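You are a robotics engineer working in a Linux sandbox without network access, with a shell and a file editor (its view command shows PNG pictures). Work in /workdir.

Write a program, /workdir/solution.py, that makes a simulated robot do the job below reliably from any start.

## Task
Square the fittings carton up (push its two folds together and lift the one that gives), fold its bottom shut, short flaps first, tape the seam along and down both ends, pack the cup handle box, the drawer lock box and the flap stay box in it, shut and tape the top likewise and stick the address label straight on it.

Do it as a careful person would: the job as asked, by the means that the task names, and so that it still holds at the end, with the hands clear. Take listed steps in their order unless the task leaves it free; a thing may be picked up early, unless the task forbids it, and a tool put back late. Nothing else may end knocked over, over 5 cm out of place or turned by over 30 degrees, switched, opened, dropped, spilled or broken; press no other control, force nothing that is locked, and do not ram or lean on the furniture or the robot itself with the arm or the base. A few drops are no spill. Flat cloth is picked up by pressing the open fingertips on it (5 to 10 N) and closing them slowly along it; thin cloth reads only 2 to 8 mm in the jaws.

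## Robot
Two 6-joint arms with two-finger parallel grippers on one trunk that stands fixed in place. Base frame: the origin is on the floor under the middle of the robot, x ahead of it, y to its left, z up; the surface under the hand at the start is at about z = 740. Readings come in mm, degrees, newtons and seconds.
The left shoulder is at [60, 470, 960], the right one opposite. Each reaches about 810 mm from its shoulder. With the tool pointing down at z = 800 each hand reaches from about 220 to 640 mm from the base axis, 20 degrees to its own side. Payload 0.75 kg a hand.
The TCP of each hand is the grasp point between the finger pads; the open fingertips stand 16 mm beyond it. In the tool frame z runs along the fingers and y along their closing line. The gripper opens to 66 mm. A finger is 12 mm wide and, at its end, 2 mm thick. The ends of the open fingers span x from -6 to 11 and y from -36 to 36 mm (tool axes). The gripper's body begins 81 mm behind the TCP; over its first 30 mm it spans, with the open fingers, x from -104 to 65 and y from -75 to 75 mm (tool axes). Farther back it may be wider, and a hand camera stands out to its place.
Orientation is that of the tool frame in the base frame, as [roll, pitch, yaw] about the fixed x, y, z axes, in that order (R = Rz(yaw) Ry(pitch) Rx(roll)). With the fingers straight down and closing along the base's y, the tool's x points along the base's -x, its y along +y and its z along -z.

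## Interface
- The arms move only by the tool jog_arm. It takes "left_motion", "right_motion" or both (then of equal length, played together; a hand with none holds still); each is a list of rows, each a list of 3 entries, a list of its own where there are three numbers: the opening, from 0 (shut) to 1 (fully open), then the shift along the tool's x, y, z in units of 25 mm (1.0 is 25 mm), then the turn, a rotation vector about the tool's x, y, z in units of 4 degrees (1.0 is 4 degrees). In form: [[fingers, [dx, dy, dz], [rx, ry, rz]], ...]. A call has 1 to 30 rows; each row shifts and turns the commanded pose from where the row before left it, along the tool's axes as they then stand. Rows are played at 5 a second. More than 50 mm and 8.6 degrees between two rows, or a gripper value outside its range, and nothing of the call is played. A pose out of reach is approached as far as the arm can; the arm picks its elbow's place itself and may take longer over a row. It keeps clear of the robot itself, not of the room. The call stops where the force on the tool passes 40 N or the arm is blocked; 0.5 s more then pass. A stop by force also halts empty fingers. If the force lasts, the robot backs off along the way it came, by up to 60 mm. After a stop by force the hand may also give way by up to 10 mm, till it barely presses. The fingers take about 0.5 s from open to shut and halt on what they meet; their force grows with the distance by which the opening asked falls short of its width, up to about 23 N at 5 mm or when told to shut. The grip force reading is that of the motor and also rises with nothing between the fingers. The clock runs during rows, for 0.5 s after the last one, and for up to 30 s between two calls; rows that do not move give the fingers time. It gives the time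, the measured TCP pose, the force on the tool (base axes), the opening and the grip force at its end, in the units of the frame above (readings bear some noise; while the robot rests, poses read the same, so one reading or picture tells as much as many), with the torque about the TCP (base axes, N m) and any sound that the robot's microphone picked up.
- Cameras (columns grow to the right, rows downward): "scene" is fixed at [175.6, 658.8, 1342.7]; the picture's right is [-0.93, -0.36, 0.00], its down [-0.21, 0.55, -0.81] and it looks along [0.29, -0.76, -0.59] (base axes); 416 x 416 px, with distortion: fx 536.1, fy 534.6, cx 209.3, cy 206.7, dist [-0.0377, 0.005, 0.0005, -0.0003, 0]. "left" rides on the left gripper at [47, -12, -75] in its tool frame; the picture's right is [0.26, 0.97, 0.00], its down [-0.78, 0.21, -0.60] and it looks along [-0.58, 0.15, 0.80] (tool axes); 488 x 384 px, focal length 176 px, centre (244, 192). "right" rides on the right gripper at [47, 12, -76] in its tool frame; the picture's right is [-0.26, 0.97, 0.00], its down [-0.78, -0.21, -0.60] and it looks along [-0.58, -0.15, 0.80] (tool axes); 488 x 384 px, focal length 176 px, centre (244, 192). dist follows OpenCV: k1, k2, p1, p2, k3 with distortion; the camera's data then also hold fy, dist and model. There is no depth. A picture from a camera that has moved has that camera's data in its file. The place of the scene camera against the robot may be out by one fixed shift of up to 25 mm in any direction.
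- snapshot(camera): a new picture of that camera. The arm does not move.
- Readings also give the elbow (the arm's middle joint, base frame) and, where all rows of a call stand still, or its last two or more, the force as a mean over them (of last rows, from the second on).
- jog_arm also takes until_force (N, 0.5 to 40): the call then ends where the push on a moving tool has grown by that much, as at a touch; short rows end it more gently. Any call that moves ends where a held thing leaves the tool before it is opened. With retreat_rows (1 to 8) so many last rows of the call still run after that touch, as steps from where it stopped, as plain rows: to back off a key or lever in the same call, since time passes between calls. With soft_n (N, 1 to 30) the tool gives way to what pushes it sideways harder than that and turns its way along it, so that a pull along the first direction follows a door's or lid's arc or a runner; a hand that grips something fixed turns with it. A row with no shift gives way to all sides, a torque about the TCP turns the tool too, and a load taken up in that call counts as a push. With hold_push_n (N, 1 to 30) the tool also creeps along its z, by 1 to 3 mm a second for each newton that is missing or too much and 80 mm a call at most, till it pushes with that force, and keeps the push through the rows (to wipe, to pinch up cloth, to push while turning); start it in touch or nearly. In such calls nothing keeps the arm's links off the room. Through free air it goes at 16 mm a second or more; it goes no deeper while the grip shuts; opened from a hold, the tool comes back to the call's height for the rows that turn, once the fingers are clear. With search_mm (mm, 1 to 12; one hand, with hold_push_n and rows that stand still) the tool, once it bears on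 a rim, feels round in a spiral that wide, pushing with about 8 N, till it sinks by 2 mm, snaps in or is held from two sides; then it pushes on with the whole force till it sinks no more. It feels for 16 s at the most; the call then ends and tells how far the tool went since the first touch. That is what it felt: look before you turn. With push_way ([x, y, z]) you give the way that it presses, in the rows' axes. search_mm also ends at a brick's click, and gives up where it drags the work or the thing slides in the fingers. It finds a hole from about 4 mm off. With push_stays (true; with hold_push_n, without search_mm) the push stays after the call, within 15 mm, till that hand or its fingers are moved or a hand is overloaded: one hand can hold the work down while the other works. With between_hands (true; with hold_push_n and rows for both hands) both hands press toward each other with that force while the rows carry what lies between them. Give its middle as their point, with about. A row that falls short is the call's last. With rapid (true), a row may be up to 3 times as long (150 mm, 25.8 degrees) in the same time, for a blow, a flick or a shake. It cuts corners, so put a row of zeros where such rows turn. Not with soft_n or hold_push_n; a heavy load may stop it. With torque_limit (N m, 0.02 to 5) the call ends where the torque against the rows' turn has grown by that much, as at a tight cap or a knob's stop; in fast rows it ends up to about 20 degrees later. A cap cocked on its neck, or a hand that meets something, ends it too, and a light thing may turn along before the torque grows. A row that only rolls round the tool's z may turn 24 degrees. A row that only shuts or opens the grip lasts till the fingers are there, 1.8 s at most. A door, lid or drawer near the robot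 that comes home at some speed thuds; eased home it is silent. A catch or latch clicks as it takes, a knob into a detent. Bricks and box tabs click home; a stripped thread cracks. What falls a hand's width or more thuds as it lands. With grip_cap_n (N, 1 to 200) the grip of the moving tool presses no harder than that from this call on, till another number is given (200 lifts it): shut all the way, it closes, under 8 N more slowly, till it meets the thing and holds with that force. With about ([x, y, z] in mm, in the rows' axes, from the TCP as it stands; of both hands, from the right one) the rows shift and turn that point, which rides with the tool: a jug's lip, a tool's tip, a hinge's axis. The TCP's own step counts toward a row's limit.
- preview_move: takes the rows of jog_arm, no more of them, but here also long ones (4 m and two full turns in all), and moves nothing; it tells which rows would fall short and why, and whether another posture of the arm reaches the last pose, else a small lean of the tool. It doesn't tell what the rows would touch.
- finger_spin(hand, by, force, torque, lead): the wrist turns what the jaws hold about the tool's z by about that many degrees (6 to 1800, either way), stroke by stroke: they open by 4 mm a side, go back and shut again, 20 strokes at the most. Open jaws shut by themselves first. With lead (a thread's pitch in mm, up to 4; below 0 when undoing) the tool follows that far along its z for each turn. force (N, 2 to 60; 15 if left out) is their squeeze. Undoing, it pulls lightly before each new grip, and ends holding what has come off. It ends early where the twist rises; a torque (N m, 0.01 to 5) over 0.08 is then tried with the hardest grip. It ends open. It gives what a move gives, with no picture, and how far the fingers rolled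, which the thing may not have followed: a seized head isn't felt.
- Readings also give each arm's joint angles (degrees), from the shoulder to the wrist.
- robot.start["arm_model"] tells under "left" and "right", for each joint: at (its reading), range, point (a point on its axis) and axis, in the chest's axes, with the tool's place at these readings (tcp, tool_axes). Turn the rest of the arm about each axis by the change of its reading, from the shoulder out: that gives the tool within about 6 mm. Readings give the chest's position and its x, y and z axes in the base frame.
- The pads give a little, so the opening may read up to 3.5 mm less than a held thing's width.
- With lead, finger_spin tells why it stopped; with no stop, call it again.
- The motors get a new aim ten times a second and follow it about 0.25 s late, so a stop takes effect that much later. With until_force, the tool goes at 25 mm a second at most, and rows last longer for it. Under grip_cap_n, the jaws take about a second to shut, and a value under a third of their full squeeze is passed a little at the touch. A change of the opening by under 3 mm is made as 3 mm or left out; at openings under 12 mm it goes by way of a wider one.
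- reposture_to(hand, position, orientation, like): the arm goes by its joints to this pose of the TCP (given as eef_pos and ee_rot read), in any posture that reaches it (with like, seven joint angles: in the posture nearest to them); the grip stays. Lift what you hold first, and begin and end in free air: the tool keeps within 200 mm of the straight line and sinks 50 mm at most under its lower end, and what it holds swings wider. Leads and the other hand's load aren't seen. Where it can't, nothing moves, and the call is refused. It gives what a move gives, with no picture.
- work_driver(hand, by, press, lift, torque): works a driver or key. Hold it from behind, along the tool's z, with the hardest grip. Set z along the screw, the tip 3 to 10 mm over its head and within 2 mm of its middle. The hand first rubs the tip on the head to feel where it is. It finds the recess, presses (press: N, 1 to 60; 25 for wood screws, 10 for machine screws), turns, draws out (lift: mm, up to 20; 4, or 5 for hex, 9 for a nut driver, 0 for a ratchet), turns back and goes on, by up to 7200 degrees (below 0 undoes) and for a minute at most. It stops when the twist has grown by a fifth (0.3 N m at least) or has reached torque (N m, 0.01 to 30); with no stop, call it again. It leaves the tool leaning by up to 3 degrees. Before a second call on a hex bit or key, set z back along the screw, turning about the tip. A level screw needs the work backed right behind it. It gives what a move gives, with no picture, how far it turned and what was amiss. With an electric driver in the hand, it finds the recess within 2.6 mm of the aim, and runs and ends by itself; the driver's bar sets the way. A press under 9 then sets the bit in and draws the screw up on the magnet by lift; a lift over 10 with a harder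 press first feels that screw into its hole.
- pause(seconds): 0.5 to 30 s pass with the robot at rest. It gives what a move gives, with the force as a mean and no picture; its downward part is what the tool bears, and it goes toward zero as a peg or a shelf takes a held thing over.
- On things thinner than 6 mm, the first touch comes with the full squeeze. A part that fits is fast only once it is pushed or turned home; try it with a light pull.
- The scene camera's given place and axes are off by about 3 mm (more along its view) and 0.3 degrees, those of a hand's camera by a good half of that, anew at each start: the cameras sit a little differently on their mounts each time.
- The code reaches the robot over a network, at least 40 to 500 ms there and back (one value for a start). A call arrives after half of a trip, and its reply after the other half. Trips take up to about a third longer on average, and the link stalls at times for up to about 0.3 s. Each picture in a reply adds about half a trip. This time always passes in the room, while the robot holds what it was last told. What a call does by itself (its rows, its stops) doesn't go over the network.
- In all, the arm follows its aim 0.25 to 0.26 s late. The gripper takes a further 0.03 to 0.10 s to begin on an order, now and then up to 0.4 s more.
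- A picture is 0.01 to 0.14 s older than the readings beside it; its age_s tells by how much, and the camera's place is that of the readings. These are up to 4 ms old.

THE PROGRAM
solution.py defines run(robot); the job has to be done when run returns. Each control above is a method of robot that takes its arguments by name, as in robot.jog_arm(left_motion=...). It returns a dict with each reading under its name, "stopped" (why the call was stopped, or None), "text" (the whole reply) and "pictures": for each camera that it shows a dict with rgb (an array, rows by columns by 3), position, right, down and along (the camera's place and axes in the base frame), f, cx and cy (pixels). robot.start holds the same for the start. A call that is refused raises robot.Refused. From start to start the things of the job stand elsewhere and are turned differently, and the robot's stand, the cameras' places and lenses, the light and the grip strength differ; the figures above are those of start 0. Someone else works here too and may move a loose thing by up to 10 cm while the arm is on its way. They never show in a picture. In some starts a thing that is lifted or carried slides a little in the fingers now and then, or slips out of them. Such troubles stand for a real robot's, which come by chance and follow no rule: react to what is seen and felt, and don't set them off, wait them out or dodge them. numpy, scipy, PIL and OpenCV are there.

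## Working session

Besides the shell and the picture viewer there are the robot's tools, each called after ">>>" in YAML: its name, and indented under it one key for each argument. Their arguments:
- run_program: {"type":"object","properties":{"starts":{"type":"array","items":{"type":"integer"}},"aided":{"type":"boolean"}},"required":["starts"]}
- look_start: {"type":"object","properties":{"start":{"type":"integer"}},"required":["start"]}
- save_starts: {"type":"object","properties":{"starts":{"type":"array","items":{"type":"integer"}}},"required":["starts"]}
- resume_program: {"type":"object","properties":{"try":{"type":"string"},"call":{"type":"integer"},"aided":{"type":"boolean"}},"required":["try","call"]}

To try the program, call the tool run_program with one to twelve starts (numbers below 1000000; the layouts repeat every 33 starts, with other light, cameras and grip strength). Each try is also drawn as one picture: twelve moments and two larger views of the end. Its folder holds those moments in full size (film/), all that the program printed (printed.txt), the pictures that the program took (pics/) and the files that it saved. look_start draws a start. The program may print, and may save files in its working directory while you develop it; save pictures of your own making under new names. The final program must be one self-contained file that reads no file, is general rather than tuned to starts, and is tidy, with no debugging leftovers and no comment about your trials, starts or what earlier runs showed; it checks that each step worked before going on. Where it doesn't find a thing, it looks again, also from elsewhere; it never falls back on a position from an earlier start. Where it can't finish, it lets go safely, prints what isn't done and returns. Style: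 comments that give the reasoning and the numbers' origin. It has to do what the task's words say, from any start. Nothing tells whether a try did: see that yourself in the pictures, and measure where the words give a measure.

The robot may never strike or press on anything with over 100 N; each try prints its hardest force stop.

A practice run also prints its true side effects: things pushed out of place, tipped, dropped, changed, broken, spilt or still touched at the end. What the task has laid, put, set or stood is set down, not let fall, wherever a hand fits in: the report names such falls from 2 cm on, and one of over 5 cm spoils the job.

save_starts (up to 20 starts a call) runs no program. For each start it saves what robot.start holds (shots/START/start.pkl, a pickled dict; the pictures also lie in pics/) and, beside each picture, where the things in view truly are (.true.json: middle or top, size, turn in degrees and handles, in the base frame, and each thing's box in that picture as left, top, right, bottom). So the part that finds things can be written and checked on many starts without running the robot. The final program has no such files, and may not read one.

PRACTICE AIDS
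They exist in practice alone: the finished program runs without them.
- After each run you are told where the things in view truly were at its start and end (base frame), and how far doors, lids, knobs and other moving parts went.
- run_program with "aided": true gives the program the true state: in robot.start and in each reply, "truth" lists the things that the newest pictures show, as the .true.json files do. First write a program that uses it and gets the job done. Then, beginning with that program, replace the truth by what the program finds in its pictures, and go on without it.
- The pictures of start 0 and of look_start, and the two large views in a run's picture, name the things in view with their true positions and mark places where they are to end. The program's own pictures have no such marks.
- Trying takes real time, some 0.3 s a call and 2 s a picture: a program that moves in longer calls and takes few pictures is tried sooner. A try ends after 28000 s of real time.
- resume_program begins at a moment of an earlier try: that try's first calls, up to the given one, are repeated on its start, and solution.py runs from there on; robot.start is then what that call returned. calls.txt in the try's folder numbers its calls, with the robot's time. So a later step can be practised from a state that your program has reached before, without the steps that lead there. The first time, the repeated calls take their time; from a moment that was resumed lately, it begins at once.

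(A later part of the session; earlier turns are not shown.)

>>> run_program:
  starts: [302,335,218,219,220,221,222,224]
  aided: true

```text
start 302: the program ran to its end; ended at 1753 s after 883 calls; force stops 0; side effects: none; picture: runs/125_start302/film.png
truly, at the start (base frame, mm): cup handle box middle [394.0, 197.0, 761.0], turned 21.0 degrees; fittings carton inside top [360.0, -193.0, 818.0], turned -90.0 degrees; drawer lock box middle [341.0, -8.0, 760.0], turned 105.0 degrees; flap stay box middle [228.0, 40.0, 757.0], turned -82.0 degrees; address label middle [450.0, 22.0, 815.0], turned -95.0 degrees; fittings carton back wall middle [404.0, -343.0, 751.0], turned to 178.0 degrees (shut 90.0, open 0.0); fittings carton back top flap middle [493.0, -343.0, 751.0], turned to 0.0 degrees (shut 90.0, open 0.0); fittings carton right wall middle [404.0, -378.0, 744.0], turned to 2.0 degrees (shut 90.0, open 0.0); fittings carton right top flap middle [489.0, -378.0, 744.0], turned to -0.0 degrees (shut 90.0, open 0.0); fittings carton back bottom flap middle [315.0, -342.0, 751.0], turned to 0.0 degrees (shut 90.0, open 0.0); fittings carton right bottom flap middle [319.0, -377.0, 744.0], turned to -0.0 degrees (shut 90.0, open 0.0); red tape gun middle [407.0, -557.0, 769.0], turned 11.0 degrees; fittings carton front top flap middle [494.0, -193.0, 742.0], turned to 0.0 degrees (shut 90.0, open 0.0); fittings carton left wall middle [405.0, -158.0, 748.0], turned to 2.0 degrees (shut 90.0, open 0.0); fittings carton front bottom flap middle [316.0, -192.0, 742.0], turned to 0.0 degrees (shut 90.0, open 0.0); fittings carton left top flap middle [490.0, -158.0, 748.0], turned to 0.0 degrees (shut 90.0, open 0.0)
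truly, at the end (base frame, mm): fittings carton middle [417.0, -118.0, 792.0], turned -61.0 degrees; address label middle [378.0, -127.0, 845.0], turned -150.0 degrees; red tape gun middle [400.0, -556.0, 769.0], turned 12.0 degrees; fittings carton right top flap middle [386.0, -220.0, 839.0], turned to 90.8 degrees (shut 90.0, open 0.0); fittings carton right wall middle [405.0, -254.0, 792.0], turned to 89.6 degrees (shut 90.0, open 0.0); fittings carton back top flap middle [316.0, -175.0, 843.0], turned to 89.9 degrees (shut 90.0, open 0.0); fittings carton back wall middle [283.0, -194.0, 792.0], turned to 90.4 degrees (shut 90.0, open 0.0); fittings carton front top flap middle [383.0, -137.0, 843.0], turned to 90.4 degrees (shut 90.0, open 0.0); fittings carton left top flap middle [314.0, -92.0, 839.0], turned to 90.8 degrees (shut 90.0, open 0.0); label feeder middle [476.0, 20.0, 777.0], turned -95.0 degrees
truly, parts that move: fittings carton back wall turns from 90 (shut) to 0 (open) degrees: 178 at the start, 45 to 178 on the way, 90.4 at the end; fittings carton back top flap turns from 90 (shut) to 0 (open) degrees: 0 at the start, -1.2 to 90.4 on the way, 89.9 at the end; fittings carton right wall turns from 90 (shut) to 0 (open) degrees: 2 at the start, 2 to 135 on the way, 89.6 at the end; fittings carton right top flap turns from 90 (shut) to 0 (open) degrees: -0 at the start, -0.1 to 160.9 on the way, 90.8 at the end; fittings carton back bottom flap turns from 90 (shut) to 0 (open) degrees: 0 at the start, -1.5 to 90.3 on the way, 90 at the end; fittings carton right bottom flap turns from 90 (shut) to 0 (open) degrees: -0 at the start, -0.1 to 160.4 on the way, 89.7 at the end; fittings carton front top flap turns from 90 (shut) to 0 (open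) degrees: 0 at the start, 0 to 90.4 on the way, 90.4 at the end; fittings carton left wall turns from 90 (shut) to 0 (open) degrees: 2 at the start, 2 to 135 on the way, 89.6 at the end
roll: row 2 (row 2: the arm would meet the robot's body; short by 8.0 mm and 0.0 degrees)
tape: the thing has left the fingers
fold long flaps: the carton has been moved
fold long flaps: the carton has been moved
tape: the thing has left the fingers

start 335: the program ran to its end; ended at 1829 s after 892 calls; force stops 0; side effects: none; picture: runs/125_start335/film.png
truly, at the start (base frame, mm): cup handle box middle [394.0, 197.0, 761.0], turned 21.0 degrees; fittings carton inside top [360.0, -193.0, 818.0], turned -90.0 degrees; drawer lock box middle [341.0, -8.0, 760.0], turned 105.0 degrees; flap stay box middle [228.0, 40.0, 757.0], turned -82.0 degrees; address label middle [450.0, 22.0, 815.0], turned -95.0 degrees; fittings carton back bottom flap middle [315.0, -342.0, 751.0], turned to 0.0 degrees (shut 90.0, open 0.0); fittings carton back wall middle [404.0, -343.0, 751.0], turned to 178.0 degrees (shut 90.0, open 0.0); fittings carton right bottom flap middle [319.0, -377.0, 744.0], turned to -0.0 degrees (shut 90.0, open 0.0); fittings carton right wall middle [404.0, -378.0, 744.0], turned to 2.0 degrees (shut 90.0, open 0.0); fittings carton front bottom flap middle [316.0, -192.0, 742.0], turned to 0.0 degrees (shut 90.0, open 0.0); fittings carton left bottom flap middle [320.0, -157.0, 748.0], turned to 0.0 degrees (shut 90.0, open 0.0); fittings carton back top flap middle [493.0, -343.0, 751.0], turned to 0.0 degrees (shut 90.0, open 0.0); fittings carton left wall middle [405.0, -158.0, 748.0], turned to 2.0 degrees (shut 90.0, open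 0.0); fittings carton right top flap middle [489.0, -378.0, 744.0], turned to -0.0 degrees (shut 90.0, open 0.0); fittings carton front top flap middle [494.0, -193.0, 742.0], turned to 0.0 degrees (shut 90.0, open 0.0); fittings carton left top flap middle [490.0, -158.0, 748.0], turned to 0.0 degrees (shut 90.0, open 0.0)
truly, at the end (base frame, mm): fittings carton middle [414.0, -118.0, 792.0], turned -62.0 degrees; address label middle [374.0, -129.0, 845.0], turned -151.0 degrees; red tape gun middle [405.0, -556.0, 769.0], turned 11.0 degrees; fittings carton right top flap middle [382.0, -221.0, 838.0], turned to 91.4 degrees (shut 90.0, open 0.0); fittings carton right wall middle [400.0, -254.0, 792.0], turned to 88.9 degrees (shut 90.0, open 0.0); fittings carton back top flap middle [314.0, -175.0, 843.0], turned to 90.0 degrees (shut 90.0, open 0.0); fittings carton back wall middle [280.0, -193.0, 792.0], turned to 91.1 degrees (shut 90.0, open 0.0); fittings carton front top flap middle [381.0, -136.0, 843.0], turned to 90.4 degrees (shut 90.0, open 0.0); fittings carton left top flap middle [313.0, -91.0, 838.0], turned to 92.0 degrees (shut 90.0, open 0.0); label feeder middle [476.0, 20.0, 777.0], turned -95.0 degrees
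truly, parts that move: fittings carton back bottom flap turns from 90 (shut) to 0 (open) degrees: 0 at the start, -1.5 to 90.4 on the way, 90 at the end; fittings carton back wall turns from 90 (shut) to 0 (open) degrees: 178 at the start, 45 to 178 on the way, 91.1 at the end; fittings carton right bottom flap turns from 90 (shut) to 0 (open) degrees: -0 at the start, -0 to 163.9 on the way, 89.7 at the end; fittings carton right wall turns from 90 (shut) to 0 (open) degrees: 2 at the start, 2 to 135 on the way, 88.9 at the end; fittings carton front bottom flap turns from 90 (shut) to 0 (open) degrees: 0 at the start, -3.7 to 90.5 on the way, 90 at the end; fittings carton left bottom flap turns from 90 (shut) to 0 (open) degrees: 0 at the start, 0 to 163.3 on the way, 89.7 at the end; fittings carton back top flap turns from 90 (shut) to 0 (open) degrees: 0 at the start, -1.3 to 90.5 on the way, 90 at the end; fittings carton left wall turns from 90 (shut) to 0 (open) degrees: 2 at the start, 2 to 135 on the way, 88.9 at the end
roll: the carton has been moved
fold long flaps: the carton has been moved

start 218: the program ran to its end; ended at 1213 s after 628 calls; force stops 0; side effects: none; picture: runs/125_start218/film.png
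truly, at the start (base frame, mm): cup handle box middle [374.0, 92.0, 761.0], turned 55.0 degrees; fittings carton inside top [458.0, -166.0, 818.0], turned -96.0 degrees; drawer lock box middle [340.0, -79.0, 760.0], turned 1.0 degrees; flap stay box middle [566.0, 229.0, 757.0], turned -92.0 degrees; address label middle [508.0, 92.0, 815.0], turned -87.0 degrees; fittings carton front bottom flap middle [414.0, -161.0, 742.0], turned to 0.0 degrees (shut 90.0, open 0.0); fittings carton left bottom flap middle [422.0, -127.0, 748.0], turned to 0.0 degrees (shut 90.0, open 0.0); fittings carton back bottom flap middle [398.0, -310.0, 751.0], turned to 0.0 degrees (shut 90.0, open 0.0); fittings carton left wall middle [506.0, -136.0, 748.0], turned to 2.0 degrees (shut 90.0, open 0.0); fittings carton right bottom flap middle [398.0, -346.0, 744.0], turned to -0.0 degrees (shut 90.0, open 0.0); fittings carton back wall middle [486.0, -320.0, 751.0], turned to 178.0 degrees (shut 90.0, open 0.0); fittings carton right wall middle [482.0, -355.0, 744.0], turned to 2.0 degrees (shut 90.0, open 0.0); fittings carton left top flap middle [591.0, -146.0, 748.0], turned to 0.0 degrees (shut 90.0, open 0.0); fittings carton front top flap middle [591.0, -181.0, 742.0], turned to 0.0 degrees (shut 90.0, open 0.0); fittings carton back top flap middle [574.0, -330.0, 751.0], turned to 0.0 degrees (shut 90.0, open 0.0); fittings carton right top flap middle [566.0, -365.0, 744.0], turned to -0.0 degrees (shut 90.0, open 0.0)
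truly, at the end (base frame, mm): fittings carton middle [421.0, -70.0, 792.0], turned -39.0 degrees; address label middle [386.0, -100.0, 845.0], turned -128.0 degrees; red tape gun middle [495.0, -528.0, 769.0], turned 12.0 degrees; fittings carton back top flap middle [351.0, -161.0, 843.0], turned to 90.0 degrees (shut 90.0, open 0.0); fittings carton back wall middle [327.0, -191.0, 792.0], turned to 91.4 degrees (shut 90.0, open 0.0); fittings carton right top flap middle [430.0, -178.0, 837.0], turned to 92.5 degrees (shut 90.0, open 0.0); fittings carton right wall middle [460.0, -201.0, 792.0], turned to 88.5 degrees (shut 90.0, open 0.0); fittings carton front top flap middle [397.0, -99.0, 843.0], turned to 90.4 degrees (shut 90.0, open 0.0); label feeder middle [534.0, 94.0, 777.0], turned -87.0 degrees; fittings carton left top flap middle [317.0, -83.0, 838.0], turned to 91.9 degrees (shut 90.0, open 0.0); fittings carton left wall middle [287.0, -59.0, 792.0], turned to 88.5 degrees (shut 90.0, open 0.0)
truly, parts that move: fittings carton front bottom flap turns from 90 (shut) to 0 (open) degrees: 0 at the start, -3.8 to 90.6 on the way, 90 at the end; fittings carton left bottom flap turns from 90 (shut) to 0 (open) degrees: 0 at the start, 0 to 161.4 on the way, 89.7 at the end; fittings carton back bottom flap turns from 90 (shut) to 0 (open) degrees: 0 at the start, 0 to 90.6 on the way, 90 at the end; fittings carton left wall turns from 90 (shut) to 0 (open) degrees: 2 at the start, 2 to 135 on the way, 88.5 at the end; fittings carton right bottom flap turns from 90 (shut) to 0 (open) degrees: -0 at the start, -0 to 162.7 on the way, 89.7 at the end; fittings carton back wall turns from 90 (shut) to 0 (open) degrees: 178 at the start, 45 to 178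 on the way, 91.4 at the end; fittings carton right wall turns from 90 (shut) to 0 (open) degrees: 2 at the start, 2 to 135 on the way, 88.5 at the end; fittings carton left top flap turns from 90 (shut) to 0 (open) degrees: 0 at the start, 0 to 163.3 on the way, 91.9 at the end
tape: the tape gun has slid too far in the jaws
tape: the thing has left the fingers
pack: the thing has left the fingers

start 219: the program ran to its end; ended at 1280 s after 657 calls; force stops 0; side effects: none; picture: runs/125_start219/film.png
truly, at the start (base frame, mm): cup handle box middle [518.0, -74.0, 761.0], turned 162.0 degrees; fittings carton inside top [416.0, -253.0, 818.0], turned -87.0 degrees; drawer lock box middle [328.0, 165.0, 760.0], turned 32.0 degrees; flap stay box middle [279.0, -36.0, 757.0], turned 8.0 degrees; address label middle [515.0, 50.0, 815.0], turned -87.0 degrees; fittings carton back wall middle [469.0, -400.0, 751.0], turned to 178.0 degrees (shut 90.0, open 0.0); fittings carton back bottom flap middle [380.0, -405.0, 751.0], turned to 0.0 degrees (shut 90.0, open 0.0); fittings carton right wall middle [471.0, -436.0, 744.0], turned to 2.0 degrees (shut 90.0, open 0.0); fittings carton right bottom flap middle [386.0, -440.0, 744.0], turned to -0.0 degrees (shut 90.0, open 0.0); fittings carton back top flap middle [557.0, -395.0, 751.0], turned to 0.0 degrees (shut 90.0, open 0.0); fittings carton right top flap middle [555.0, -431.0, 744.0], turned to -0.0 degrees (shut 90.0, open 0.0); red tape gun middle [464.0, -608.0, 769.0], turned 9.0 degrees; fittings carton front bottom flap middle [372.0, -255.0, 742.0], turned to 0.0 degrees (shut 90.0, open 0.0); fittings carton left wall middle [459.0, -216.0, 748.0], turned to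 2.0 degrees (shut 90.0, open 0.0); fittings carton left bottom flap middle [374.0, -220.0, 748.0], turned to 0.0 degrees (shut 90.0, open 0.0); fittings carton left top flap middle [543.0, -211.0, 748.0], turned to 0.0 degrees (shut 90.0, open 0.0)
truly, at the end (base frame, mm): fittings carton middle [423.0, -66.0, 792.0], turned -40.0 degrees; address label middle [390.0, -91.0, 845.0], turned -130.0 degrees; red tape gun middle [468.0, -608.0, 769.0], turned 8.0 degrees; fittings carton back top flap middle [350.0, -156.0, 843.0], turned to 90.0 degrees (shut 90.0, open 0.0); fittings carton back wall middle [325.0, -185.0, 792.0], turned to 90.8 degrees (shut 90.0, open 0.0); fittings carton right top flap middle [430.0, -173.0, 838.0], turned to 91.7 degrees (shut 90.0, open 0.0); fittings carton right wall middle [459.0, -198.0, 792.0], turned to 89.2 degrees (shut 90.0, open 0.0); fittings carton front top flap middle [398.0, -95.0, 843.0], turned to 90.4 degrees (shut 90.0, open 0.0); fittings carton left top flap middle [318.0, -78.0, 838.0], turned to 91.0 degrees (shut 90.0, open 0.0); label feeder middle [541.0, 51.0, 777.0], turned -87.0 degrees; fittings carton left wall middle [288.0, -54.0, 792.0], turned to 89.2 degrees (shut 90.0, open 0.0)
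truly, parts that move: fittings carton back wall turns from 90 (shut) to 0 (open) degrees: 178 at the start, 45 to 178 on the way, 90.8 at the end; fittings carton back bottom flap turns from 90 (shut) to 0 (open) degrees: 0 at the start, -1.5 to 90.4 on the way, 90 at the end; fittings carton right wall turns from 90 (shut) to 0 (open) degrees: 2 at the start, 2 to 135 on the way, 89.2 at the end; fittings carton right bottom flap turns from 90 (shut) to 0 (open) degrees: -0 at the start, -0 to 161 on the way, 89.7 at the end; fittings carton back top flap turns from 90 (shut) to 0 (open) degrees: 0 at the start, -0.8 to 90.4 on the way, 90 at the end; fittings carton right top flap turns from 90 (shut) to 0 (open) degrees: -0 at the start, -0.3 to 163.2 on the way, 91.7 at the end; fittings carton front bottom flap turns from 90 (shut) to 0 (open) degrees: 0 at the start, -4 to 90.4 on the way, 90 at the end; fittings carton left wall turns from 90 (shut) to 0 (open) degrees: 2 at the start, 2 to 135 on the way, 89.2 at the end
tape: the thing has left the fingers

start 220: the program ran to its end; ended at 1101 s after 627 calls; force stops 0; side effects: none; picture: runs/125_start220/film.png
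truly, at the start (base frame, mm): fittings carton middle [368.0, -184.0, 742.0], turned -86.0 degrees; cup handle box middle [527.0, 257.0, 761.0], turned 59.0 degrees; fittings carton inside top [323.0, -187.0, 818.0], turned -86.0 degrees; drawer lock box middle [317.0, 35.0, 760.0], turned 43.0 degrees; flap stay box middle [353.0, 280.0, 757.0], turned 11.0 degrees; address label middle [460.0, 52.0, 815.0], turned -91.0 degrees; label feeder middle [486.0, 52.0, 777.0], turned -91.0 degrees; fittings carton left wall middle [365.0, -149.0, 748.0], turned to 2.0 degrees (shut 90.0, open 0.0); fittings carton left bottom flap middle [281.0, -156.0, 748.0], turned to 0.0 degrees (shut 90.0, open 0.0); fittings carton front bottom flap middle [279.0, -191.0, 742.0], turned to 0.0 degrees (shut 90.0, open 0.0); fittings carton left top flap middle [450.0, -142.0, 748.0], turned to 0.0 degrees (shut 90.0, open 0.0); fittings carton back wall middle [380.0, -333.0, 751.0], turned to 178.0 degrees (shut 90.0, open 0.0); fittings carton front top flap middle [457.0, -177.0, 742.0], turned to 0.0 degrees (shut 90.0, open 0.0); fittings carton back bottom flap middle [291.0, -340.0, 751.0], turned to 0.0 degrees (shut 90.0, open 0.0); fittings carton back top flap middle [468.0, -327.0, 751.0], turned to 0.0 degrees (shut 90.0, open 0.0); fittings carton right wall middle [382.0, -369.0, 744.0], turned to 2.0 degrees (shut 90.0, open 0.0)
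truly, at the end (base frame, mm): fittings carton middle [429.0, -73.0, 792.0], turned -40.0 degrees; address label middle [396.0, -93.0, 845.0], turned -129.0 degrees; red tape gun middle [467.0, -538.0, 769.0], turned 8.0 degrees; fittings carton back top flap middle [355.0, -162.0, 843.0], turned to 90.0 degrees (shut 90.0, open 0.0); fittings carton back wall middle [331.0, -191.0, 792.0], turned to 90.3 degrees (shut 90.0, open 0.0); fittings carton right wall middle [465.0, -204.0, 792.0], turned to 89.7 degrees (shut 90.0, open 0.0); fittings carton front top flap middle [405.0, -102.0, 843.0], turned to 90.4 degrees (shut 90.0, open 0.0); fittings carton left top flap middle [324.0, -84.0, 838.0], turned to 91.4 degrees (shut 90.0, open 0.0); label feeder middle [486.0, 52.0, 777.0], turned -91.0 degrees; fittings carton left wall middle [295.0, -60.0, 792.0], turned to 89.7 degrees (shut 90.0, open 0.0)
truly, parts that move: fittings carton left wall turns from 90 (shut) to 0 (open) degrees: 2 at the start, 2 to 135 on the way, 89.7 at the end; fittings carton left bottom flap turns from 90 (shut) to 0 (open) degrees: 0 at the start, 0 to 160.5 on the way, 89.7 at the end; fittings carton front bottom flap turns from 90 (shut) to 0 (open) degrees: 0 at the start, -3.6 to 90.3 on the way, 90 at the end; fittings carton left top flap turns from 90 (shut) to 0 (open) degrees: 0 at the start, 0 to 161.3 on the way, 91.4 at the end; fittings carton back wall turns from 90 (shut) to 0 (open) degrees: 178 at the start, 45 to 178 on the way, 90.3 at the end; fittings carton front top flap turns from 90 (shut) to 0 (open) degrees: 0 at the start, 0 to 90.4 on the way, 90.4 at the end; fittings carton back bottom flap turns from 90 (shut) to 0 (open) degrees: 0 at the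 start, -1.6 to 90.3 on the way, 90 at the end; fittings carton back top flap turns from 90 (shut) to 0 (open) degrees: 0 at the start, -1.3 to 90.4 on the way, 90 at the end

start 221: the program ran to its end; ended at 1432 s after 702 calls; force stops 0; side effects: none; picture: runs/125_start221/film.png
truly, at the start (base frame, mm): fittings carton middle [341.0, -246.0, 742.0], turned -68.0 degrees; cup handle box middle [330.0, 28.0, 761.0], turned 111.0 degrees; fittings carton inside top [300.0, -263.0, 818.0], turned -68.0 degrees; drawer lock box middle [354.0, 205.0, 760.0], turned 135.0 degrees; flap stay box middle [526.0, -57.0, 757.0], turned -97.0 degrees; address label middle [466.0, 106.0, 815.0], turned -79.0 degrees; fittings carton back wall middle [398.0, -385.0, 751.0], turned to 178.0 degrees (shut 90.0, open 0.0); fittings carton back bottom flap middle [316.0, -418.0, 751.0], turned to 0.0 degrees (shut 90.0, open 0.0); fittings carton left wall middle [328.0, -213.0, 748.0], turned to 2.0 degrees (shut 90.0, open 0.0); fittings carton front bottom flap middle [259.0, -280.0, 742.0], turned to 0.0 degrees (shut 90.0, open 0.0); fittings carton left bottom flap middle [249.0, -246.0, 748.0], turned to 0.0 degrees (shut 90.0, open 0.0); fittings carton back top flap middle [480.0, -351.0, 751.0], turned to 0.0 degrees (shut 90.0, open 0.0); fittings carton front top flap middle [424.0, -212.0, 742.0], turned to 0.0 degrees (shut 90.0, open 0.0); fittings carton left top flap middle [407.0, -181.0, 748.0], turned to 0.0 degrees (shut 90.0, open 0.0); label feeder middle [491.0, 111.0, 777.0], turned -79.0 degrees; red tape gun middle [385.0, -602.0, 769.0], turned 2.0 degrees
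truly, at the end (base frame, mm): fittings carton middle [428.0, -63.0, 792.0], turned -39.0 degrees; address label middle [395.0, -88.0, 845.0], turned -127.0 degrees; red tape gun middle [379.0, -601.0, 769.0], turned 2.0 degrees; fittings carton back top flap middle [359.0, -156.0, 843.0], turned to 90.0 degrees (shut 90.0, open 0.0); fittings carton back wall middle [335.0, -186.0, 792.0], turned to 91.5 degrees (shut 90.0, open 0.0); fittings carton right top flap middle [438.0, -171.0, 838.0], turned to 92.0 degrees (shut 90.0, open 0.0); label feeder middle [492.0, 111.0, 777.0], turned -79.0 degrees; fittings carton front top flap middle [404.0, -93.0, 843.0], turned to 90.4 degrees (shut 90.0, open 0.0); fittings carton left top flap middle [324.0, -78.0, 837.0], turned to 92.6 degrees (shut 90.0, open 0.0); fittings carton left wall middle [294.0, -55.0, 792.0], turned to 88.5 degrees (shut 90.0, open 0.0); leaflet middle [721.0, -340.0, 873.0], turned -97.0 degrees
truly, parts that move: fittings carton back wall turns from 90 (shut) to 0 (open) degrees: 178 at the start, 45 to 178 on the way, 91.5 at the end; fittings carton back bottom flap turns from 90 (shut) to 0 (open) degrees: 0 at the start, -1.5 to 90.5 on the way, 90 at the end; fittings carton left wall turns from 90 (shut) to 0 (open) degrees: 2 at the start, 2 to 135 on the way, 88.5 at the end; fittings carton front bottom flap turns from 90 (shut) to 0 (open) degrees: 0 at the start, -3.2 to 90.5 on the way, 90 at the end; fittings carton left bottom flap turns from 90 (shut) to 0 (open) degrees: 0 at the start, 0 to 162.5 on the way, 89.7 at the end; fittings carton back top flap turns from 90 (shut) to 0 (open) degrees: 0 at the start, -1.4 to 90.5 on the way, 90 at the end; fittings carton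 front top flap turns from 90 (shut) to 0 (open) degrees: 0 at the start, -0.2 to 90.4 on the way, 90.4 at the end; fittings carton left top flap turns from 90 (shut) to 0 (open) degrees: 0 at the start, 0 to 164.3 on the way, 92.6 at the end
park: the thing has left the fingers
park: the drawer lock box isn't in the jaws

start 222: the program ran to its end; ended at 1193 s after 612 calls; force stops 0; side effects: none; picture: runs/125_start222/film.png
truly, at the start (base frame, mm): cup handle box middle [293.0, 301.0, 761.0], turned -135.0 degrees; fittings carton inside top [200.0, -179.0, 818.0], turned -76.0 degrees; drawer lock box middle [265.0, 155.0, 760.0], turned 146.0 degrees; flap stay box middle [395.0, 104.0, 757.0], turned -84.0 degrees; address label middle [508.0, 144.0, 815.0], turned -95.0 degrees; fittings carton front top flap middle [329.0, -147.0, 742.0], turned to 0.0 degrees (shut 90.0, open 0.0); fittings carton left top flap middle [317.0, -114.0, 748.0], turned to 0.0 degrees (shut 90.0, open 0.0); fittings carton back top flap middle [365.0, -292.0, 751.0], turned to 0.0 degrees (shut 90.0, open 0.0); fittings carton left wall middle [234.0, -134.0, 748.0], turned to 2.0 degrees (shut 90.0, open 0.0); leaflet middle [635.0, -175.0, 873.0], turned -88.0 degrees; fittings carton back wall middle [279.0, -314.0, 751.0], turned to 178.0 degrees (shut 90.0, open 0.0); label feeder middle [534.0, 141.0, 777.0], turned -95.0 degrees; fittings carton back bottom flap middle [193.0, -335.0, 751.0], turned to 0.0 degrees (shut 90.0, open 0.0); red tape gun middle [472.0, -522.0, 769.0], turned 13.0 degrees
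truly, at the end (base frame, mm): fittings carton middle [439.0, -70.0, 792.0], turned -43.0 degrees; address label middle [403.0, -96.0, 845.0], turned -132.0 degrees; red tape gun middle [460.0, -529.0, 769.0], turned 15.0 degrees; fittings carton back top flap middle [361.0, -155.0, 843.0], turned to 90.2 degrees (shut 90.0, open 0.0); fittings carton back wall middle [334.0, -183.0, 792.0], turned to 90.9 degrees (shut 90.0, open 0.0); fittings carton right top flap middle [440.0, -178.0, 836.0], turned to 95.4 degrees (shut 90.0, open 0.0); fittings carton right wall middle [468.0, -204.0, 792.0], turned to 89.1 degrees (shut 90.0, open 0.0); label feeder middle [534.0, 141.0, 777.0], turned -95.0 degrees; fittings carton front top flap middle [412.0, -98.0, 843.0], turned to 90.3 degrees (shut 90.0, open 0.0); fittings carton left top flap middle [333.0, -75.0, 836.0], turned to 95.2 degrees (shut 90.0, open 0.0); fittings carton left wall middle [305.0, -50.0, 792.0], turned to 89.1 degrees (shut 90.0, open 0.0)
truly, parts that move: fittings carton front top flap turns from 90 (shut) to 0 (open) degrees: 0 at the start, -0.3 to 90.6 on the way, 90.3 at the end; fittings carton left top flap turns from 90 (shut) to 0 (open) degrees: 0 at the start, 0 to 172 on the way, 95.2 at the end; fittings carton back top flap turns from 90 (shut) to 0 (open) degrees: 0 at the start, -1.4 to 90.7 on the way, 90.2 at the end; fittings carton left wall turns from 90 (shut) to 0 (open) degrees: 2 at the start, 2 to 135 on the way, 89.1 at the end; fittings carton back wall turns from 90 (shut) to 0 (open) degrees: 178 at the start, 45 to 178 on the way, 90.9 at the end; fittings carton back bottom flap turns from 90 (shut) to 0 (open) degrees: 0 at the start, -0.1 to 90.5 on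 the way, 90 at the end; fittings carton front bottom flap turns from 90 (shut) to 0 (open) degrees: 0 at the start, -3.8 to 90.5 on the way, 90.1 at the end; fittings carton left bottom flap turns from 90 (shut) to 0 (open) degrees: 0 at the start, 0 to 165.3 on the way, 89.8 at the end
pack: the thing has left the fingers

start 224: the program ran to its end; ended at 1273 s after 663 calls; force stops 0; side effects: none; picture: runs/125_start224/film.png
truly, at the start (base frame, mm): fittings carton middle [442.0, -171.0, 742.0], turned -101.0 degrees; cup handle box middle [363.0, 191.0, 761.0], turned -86.0 degrees; fittings carton inside top [398.0, -162.0, 818.0], turned -101.0 degrees; drawer lock box middle [253.0, 61.0, 760.0], turned -75.0 degrees; flap stay box middle [379.0, 70.0, 757.0], turned -146.0 degrees; address label middle [473.0, 221.0, 815.0], turned -110.0 degrees; label feeder middle [498.0, 212.0, 777.0], turned -110.0 degrees; fittings carton front bottom flap middle [355.0, -154.0, 742.0], turned to 0.0 degrees (shut 90.0, open 0.0); fittings carton back bottom flap middle [326.0, -301.0, 751.0], turned to 0.0 degrees (shut 90.0, open 0.0); fittings carton left bottom flap middle [366.0, -120.0, 748.0], turned to 0.0 degrees (shut 90.0, open 0.0); fittings carton back wall middle [413.0, -318.0, 751.0], turned to 178.0 degrees (shut 90.0, open 0.0); fittings carton left wall middle [449.0, -136.0, 748.0], turned to 2.0 degrees (shut 90.0, open 0.0); fittings carton right bottom flap middle [323.0, -336.0, 744.0], turned to -0.0 degrees (shut 90.0, open 0.0); fittings carton left top flap middle [532.0, -153.0, 748.0], turned to 0.0 degrees (shut 90.0, open 0.0); fittings carton front top flap middle [529.0, -188.0, 742.0], turned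 to 0.0 degrees (shut 90.0, open 0.0); fittings carton back top flap middle [501.0, -335.0, 751.0], turned to 0.0 degrees (shut 90.0, open 0.0)
truly, at the end (base frame, mm): fittings carton middle [426.0, -92.0, 792.0], turned -42.0 degrees; address label middle [387.0, -120.0, 845.0], turned -131.0 degrees; red tape gun middle [423.0, -603.0, 769.0], turned -1.0 degrees; label feeder middle [498.0, 212.0, 777.0], turned -110.0 degrees; fittings carton back top flap middle [349.0, -179.0, 843.0], turned to 89.9 degrees (shut 90.0, open 0.0); fittings carton back wall middle [324.0, -207.0, 792.0], turned to 90.6 degrees (shut 90.0, open 0.0); fittings carton front top flap middle [400.0, -120.0, 843.0], turned to 90.3 degrees (shut 90.0, open 0.0); fittings carton left top flap middle [320.0, -100.0, 839.0], turned to 90.0 degrees (shut 90.0, open 0.0); fittings carton left wall middle [292.0, -75.0, 792.0], turned to 89.4 degrees (shut 90.0, open 0.0)
truly, parts that move: fittings carton front bottom flap turns from 90 (shut) to 0 (open) degrees: 0 at the start, -2.2 to 90.3 on the way, 90 at the end; fittings carton back bottom flap turns from 90 (shut) to 0 (open) degrees: 0 at the start, -1.5 to 90.3 on the way, 90 at the end; fittings carton left bottom flap turns from 90 (shut) to 0 (open) degrees: 0 at the start, 0 to 159.3 on the way, 89.7 at the end; fittings carton back wall turns from 90 (shut) to 0 (open) degrees: 178 at the start, 45 to 178 on the way, 90.6 at the end; fittings carton left wall turns from 90 (shut) to 0 (open) degrees: 2 at the start, 2 to 135 on the way, 89.4 at the end; fittings carton right bottom flap turns from 90 (shut) to 0 (open) degrees: -0 at the start, -0 to 161.9 on the way, 89.7 at the end; fittings carton left top flap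 turns from 90 (shut) to 0 (open) degrees: 0 at the start, 0 to 161.8 on the way, 90 at the end; fittings carton front top flap turns from 90 (shut) to 0 (open) degrees: 0 at the start, -0.3 to 90.3 on the way, 90.3 at the end
square: row 8 (row 8: the arm would meet the robot's body; short by 9.0 mm and 1.0 degrees)
fold long flaps: the carton has been moved
```

```bash
cd /workdir; cat tmp/ends.py; python3 tmp/ends.py 125; for s in 302 335 224; do grep -n "carton has been moved" -B4 -A8 runs/125_start$s/log.txt | grep "still_there\|find_carton\|HITCH" | cut -c1-150; done
```

```text
"""the last pair of hand pictures of the carton in each try of a run -> tmp/a.png"""
import sys,glob,cv2,numpy as np,os,json
ims=[]
for d in sorted(glob.glob(f'runs/{sys.argv[1]}_start*')):
    n=lambda f:int(os.path.basename(f).split('_')[0])
    L=max(glob.glob(d+'/pics/*_left.png'),key=n); R=min(glob.glob(d+'/pics/*_right.png'),key=lambda f:abs(n(f)-n(L)))
    pair=[]
    for f in (L,R):
        a=cv2.imread(f); hsv=cv2.cvtColor(cv2.GaussianBlur(a,(0,0),2),cv2.COLOR_BGR2HSV)
        j=json.load(open(f[:-3]+'json')); p=np.array([375,-110,815])-j['position']; z=p@j['along']
        cx=int(np.clip(j['cx']+j['f']*(p@j['right'])/z,120,368)); cy=int(np.clip(j['cy']+j['f']*(p@j['down'])/z,100,284))
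        pair.append(cv2.resize(a[cy-100:cy+100,cx-120:cx+120],None,fx=1.35,fy=1.35,interpolation=cv2.INTER_CUBIC))
    b=np.hstack(pair); cv2.putText(b,d.split('_')[-1],(4,18),0,0.6,(0,255,255),2); ims.append(b)
while len(ims)%2: ims.append(0*ims[0])
cv2.imwrite('tmp/a.png',np.vstack([np.hstack(ims[i:i+2]) for i in range(0,len(ims),2)]))
693-   still_there 0.0 agree 0.82 [ 1.5 -1.4 -0.3]
694:== HITCH Hitch('the carton has been moved')
722-   still_there 0.0 agree 0.82 [ 0.9 -3.8  0.9]
723:== HITCH Hitch('the carton has been moved')
411-   still_there 0.0 agree 0.96 [-7.8 -3.4  5.3]
412:== HITCH Hitch('the carton has been moved')
628-   still_there 0.0 agree 0.82 [ 0.5 -2.6 -1.5]
629:== HITCH Hitch('the carton has been moved')
484-   still_there 0.0 agree 0.84 [ 4.1 -1.8  0. ]
485:== HITCH Hitch('the carton has been moved')
```

View /workdir/tmp/a.png

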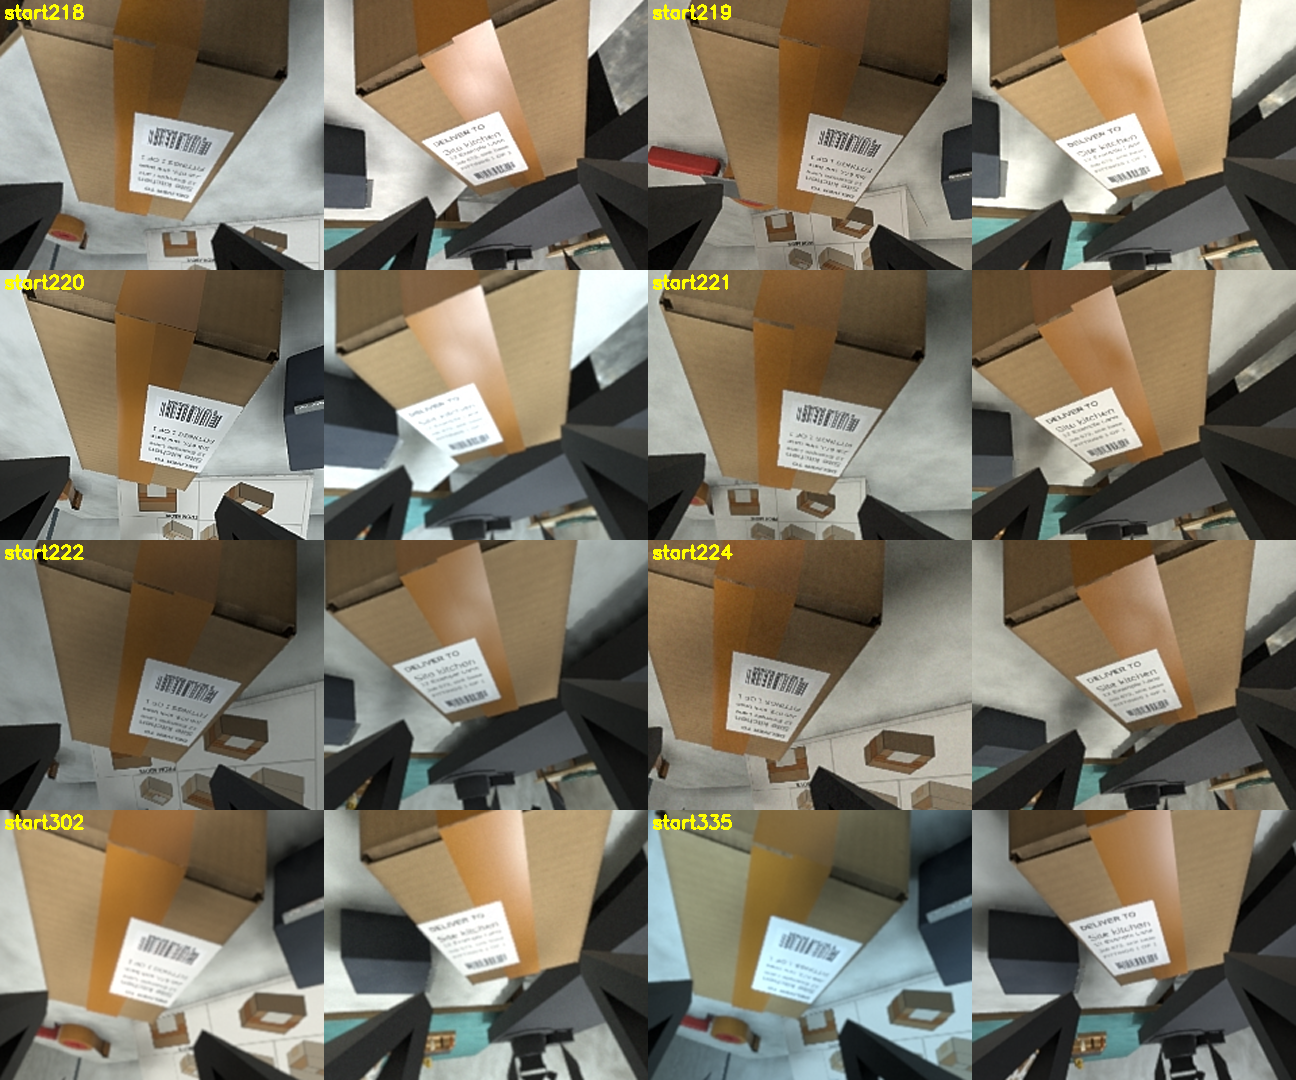

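```bash
cd /workdir; for f in runs/1{09,10,15,17,19,24,25}_start*/log.txt; do grep -H "still_there 0.0" $f | cut -c6-19,28-90; done; cat runs/1{15,17,19,24,25}_start*/log.txt | grep "still_there 1.0" | awk '{print $4}' | sort -n | head -30 | tr '\n' ' '; for f in runs/12[45]_start*/; do echo $f $(grep -c "" $f/printed.txt) $(grep -h "tape_seen" $f/log.txt | awk '{print $2,$3,$4,$5}' | sed 's/agree//' | tr '\n' ';'); done
```

```text
109_start170/l  still_there 0.0 agree 0.95 [ 2.2 15.4 -0.7]
109_start175/l  still_there 0.0 agree 0.92 [-9.7  7.7 -3.1]
109_start175/l  still_there 0.0 agree 0.91 [-8.9  8.3 -2.1]
109_start175/l  still_there 0.0 agree 0.91 [-9.   7.5 -3.2]
109_start175/l  still_there 0.0 agree 0.92 [-9.   8.9 -2.2]
109_start180/l  still_there 0.0 agree 0.85 [-30.3 -20.7   4.1]
109_start180/l  still_there 0.0 agree 0.91 [-22.3  40.4 -14.2]
109_start180/l  still_there 0.0 agree 0.91 [ -8.8  50.3 -10. ]
109_start180/l  still_there 0.0 agree 0.93 [-38.6  50.2  12.1]
109_start180/l  still_there 0.0 agree 0.93 [-16.   46.9  35.2]
109_start180/l  still_there 0.0 agree 0.92 [-42.8  45.1  14.6]
109_start180/l  still_there 0.0 agree 0.92 [-46.8  41.1  15.3]
110_start170/l  still_there 0.0 agree 0.81 [-0.3 -7.  -0.4]
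110_start180/l  still_there 0.0 agree 0.89 [ 2.2  9.7 -9.3]
110_start186/l  still_there 0.0 agree 0.96 [-8.5 -2.4  4.8]
115_start191/l  still_there 0.0 agree 0.91 [ -2.3 -13.8   1.4]
115_start191/l  still_there 0.0 agree 0.91 [ -0.9 -16.7   1.1]
119_start213/l  still_there 0.0 agree 0.75 [ 28.7 -26.7  11.5]
119_start213/l  still_there 0.0 agree 0.75 [ 20.2 -22.9  20.8]
119_start213/l  still_there 0.0 agree 0.75 [ 31.5 -25.2  12. ]
119_start213/l  still_there 0.0 agree 0.77 [ 26.1 -23.4  20.1]
119_start213/l  still_there 0.0 agree 0.77 [ 25.3 -21.6  23.2]
119_start213/l  still_there 0.0 agree 0.73 [  7.  -20.2 -67. ]
124_start279/l  still_there 0.0 agree 0.79 [3.7 1.9 1.6]
125_start224/l  still_there 0.0 agree 0.84 [ 4.1 -1.8  0. ]
125_start302/l  still_there 0.0 agree 0.82 [ 1.5 -1.4 -0.3]
125_start302/l  still_there 0.0 agree 0.82 [ 0.9 -3.8  0.9]
125_start335/l  still_there 0.0 agree 0.96 [-7.8 -3.4  5.3]
125_start335/l  still_there 0.0 agree 0.82 [ 0.5 -2.6 -1.5]
0.76 0.81 0.81 0.83 0.85 0.86 0.88 0.88 0.88 0.89 0.89 0.89 0.89 0.89 0.89 0.89 0.89 0.89 0.89 0.89 0.89 0.89 0.90 0.90 0.90 0.90 0.90 0.90 0.90 0.90 runs/124_start214/ 1 [1. 1. 1.] ;[1. 1. 1.] ;[1. 1. 1.] ;[1. 1. 1.] ;
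runs/124_start215/ 0 [1. 1. 1.] ;[1. 1. 1.] ;[1. 1. 1.] ;[1. 1. 1.] ;
runs/124_start216/ 0 [1. 1. 1.] ;[1. 1. 1.] ;[1. 1. 1.] ;[1. 1. 1.] ;
runs/124_start236/ 9 [1. 1. 1.] ;[1. 1. 1.] ;
runs/124_start241/ 0 [1. 1. 1.] ;[1. 1. 1.] ;[1. 1. 1.] ;[1. 1. 1.] ;
runs/124_start246/ 0 [1. 1. 1.] ;[1. 1. 1.] ;[1. 1. 1.] ;[1. 1. 1.] ;
runs/124_start269/ 9 [1. 1. 1.] ;[1. 1. 1.] ;
runs/124_start279/ 2 [1. 1. 1.] ;[1. 1. 1.] ;[1. 1. 1.] ;[1. 1. 1.] ;
runs/125_start218/ 3 [1. 1. 1.] ;[1. 1. 1.] ;[1. 1. 1.] ;[1. 1. 1.] ;
runs/125_start219/ 1 [1. 1. 1.] ;[1. 1. 1.] ;[1. 1. 1.] ;[1. 1. 1.] ;
runs/125_start220/ 0 [1. 1. 1.] ;[1. 1. 1.] ;[1. 1. 0.5] ;[1. 1. 0.6] ;[1. 1. 1.] ;[1. 1. 1.] ;
runs/125_start221/ 2 [1. 1. 1.] ;[1. 1. 1.] ;[1. 1. 1.] ;[1. 1. 1.] ;
runs/125_start222/ 1 [1. 1. 1.] ;[1. 1. 1.] ;[1. 1. 1.] ;[1. 1. 1.] ;
runs/125_start224/ 2 [1. 1. 1.] ;[1. 1. 1.] ;[1. 1. 1.] ;[1. 1. 1.] ;
runs/125_start302/ 5 [1. 1. 0.9] ;[1. 1. 0.9] ;[1. 1. 1.] ;[1. 1. 1.] ;
runs/125_start335/ 2 [1. 1. 1.] ;[1. 1. 1.] ;[1. 1. 0.5] ;[1. 1. 0.5] ;[1. 1. 1.] ;[1. 1. 1.] ;
```

```bash
cd /workdir; cat tmp/tp3.py; python3 tmp/tp3.py 125_start220 125_start335 125_start302; n=$(grep -n "tape_seen" runs/125_start220/log.txt | sed -n 3p | cut -d: -f1); sed -n "$((n-24)),$((n))p" runs/125_start220/log.txt | cut -c1-150
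```

```text
import sys,re; sys.path.insert(0,'/workdir/tmp')
from off import *
# tp3.py run... : both legs and the seam after each tape step, one strip a line (each half from the camera on its side)
ims=[]
for r in sys.argv[1:]:
  for d in sorted(glob.glob(f'/workdir/runs/{r}*')):
    run=d.split('/')[-1]; st=re.findall(r'== CP (\d+) .*\n((?:(?!==).*\n)*)(?:== STEP (\w+))?',open(d+'/log.txt').read())
    for cp,txt,step in st:
        if 'tape_seen' not in txt: continue
        cp=int(cp); job,V=views(run,cp); vs=[V[n] for n in sorted(V) if n>cp][:2]; c=find_carton(vs,*job.guesses); parts=[]
        for side in (-1,1):
            v=max(vs,key=lambda v:(v.p-c.top)@c.u*side); s=np.arange(0,215,1.)+(side<0)*-215; b=np.arange(-40,40,1.)
            along=np.clip(s,-113,113); down=np.abs(s-along); g=c.top+along[None,:,None]*c.u-down[None,:,None]*Z+b[:,None,None]*c.n
            im=cv2.remap(v.rgb,v.pixels(g).astype(np.float32),None,cv2.INTER_CUBIC).astype(np.float32)
            w=(down>0); im[:,w]*=min(2.2,im[:,~w].mean()/max(np.percentile(im[:,w].mean(2),70),20)); parts.append(np.clip(im,0,255).astype(np.uint8))
        im=np.hstack(parts); im[::6,[102,328]]=255; im[:4,[52,378]]=255; im[:, :2]=255; im[-1]=0
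        cv2.putText(im,f'{run[:3]}{run[-3:]} {cp} {np.round(tape_seen(vs,c),1)}',(110,11),0,.4,(255,255,255),1); ims.append(im)
mont(ims,'a',3)
#485 t819 r [ 304  -43 1054] e[ 2 -2  0] F[ 0 -2  1] o22
#487 t826 r [171  69 976] e[-5  3 -4] F[ 0  0 -3] o22
   heard rip
#488 t827 r [175  65 976] e[ 9 -8  4] F[-2  8 -4] o22
#489 t829 r [184  57 976] e[ 4 -2  8] F[-4  8  0] o22
#490 t830 r [188  54 976] e[ 20 -18  10] F[-1  5 -2] o22
   heard rip
#491 t831 r [188  54 961] e[ 23 -19  20] F[-1 -2  4] o22
   heard rip
#492 t833 r [187  53 944] e[ 27 -19  29] F[-2  1  5] o22
   heard rip
#493 t837 r [ 259  -11 1001] e[ 37 -14  34] F[-2  3 11] o23
   heard rip, snap
#494 t842 r [ 533 -254 1095] e[ 3 -5  4] F[-4  0 -6] o22
#495 t843 l [392 -15 936] e[ 2  5 -2] F[ 4 -4 -1] o0
   find_grasp [ 38.7   0.  -14.9] [ 0.  -2.4  0. ] agree 0.96  handle [ 523. -270. 1137.] true [527.0, -267.0, 1141.0] -127.0 88
#498 t853 r [ 494 -624  961] e[ 0 -4  4] F[-4  2 -5] o22
#499 t858 r [ 459 -635  754] e[-1 -2  1] F[0 0 0] o22
#500 t860 r [ 459 -635  754] e[-2 -1  1] F[0 0 1] o66
#501 t861 r [ 492 -625  861] e[ 0 -1  2] F[-1  1 -1] o66
== CP 501  t861
#502 t863 r [ 492 -625 1040] e[0 1 2] F[ 0 -1 -1] o66
#504 t870 l [288 -45 948] e[2 3 0] F[0 2 1] o66 | r [ 458 -215  948] e[-2 -1 -8] F[1 0 2] o66
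   find_carton [ 374.5 -130.8  140.    90.    88.    90.    90.     0.     1. ] agree 0.97 in[ 378 -129  748] -41 backB=90 backT=90 backW=90 frontT=90
   tape_seen [1.  1.  0.5] agree 0.97 true [430.0, -640.0, 769.0] 16.0 0
```

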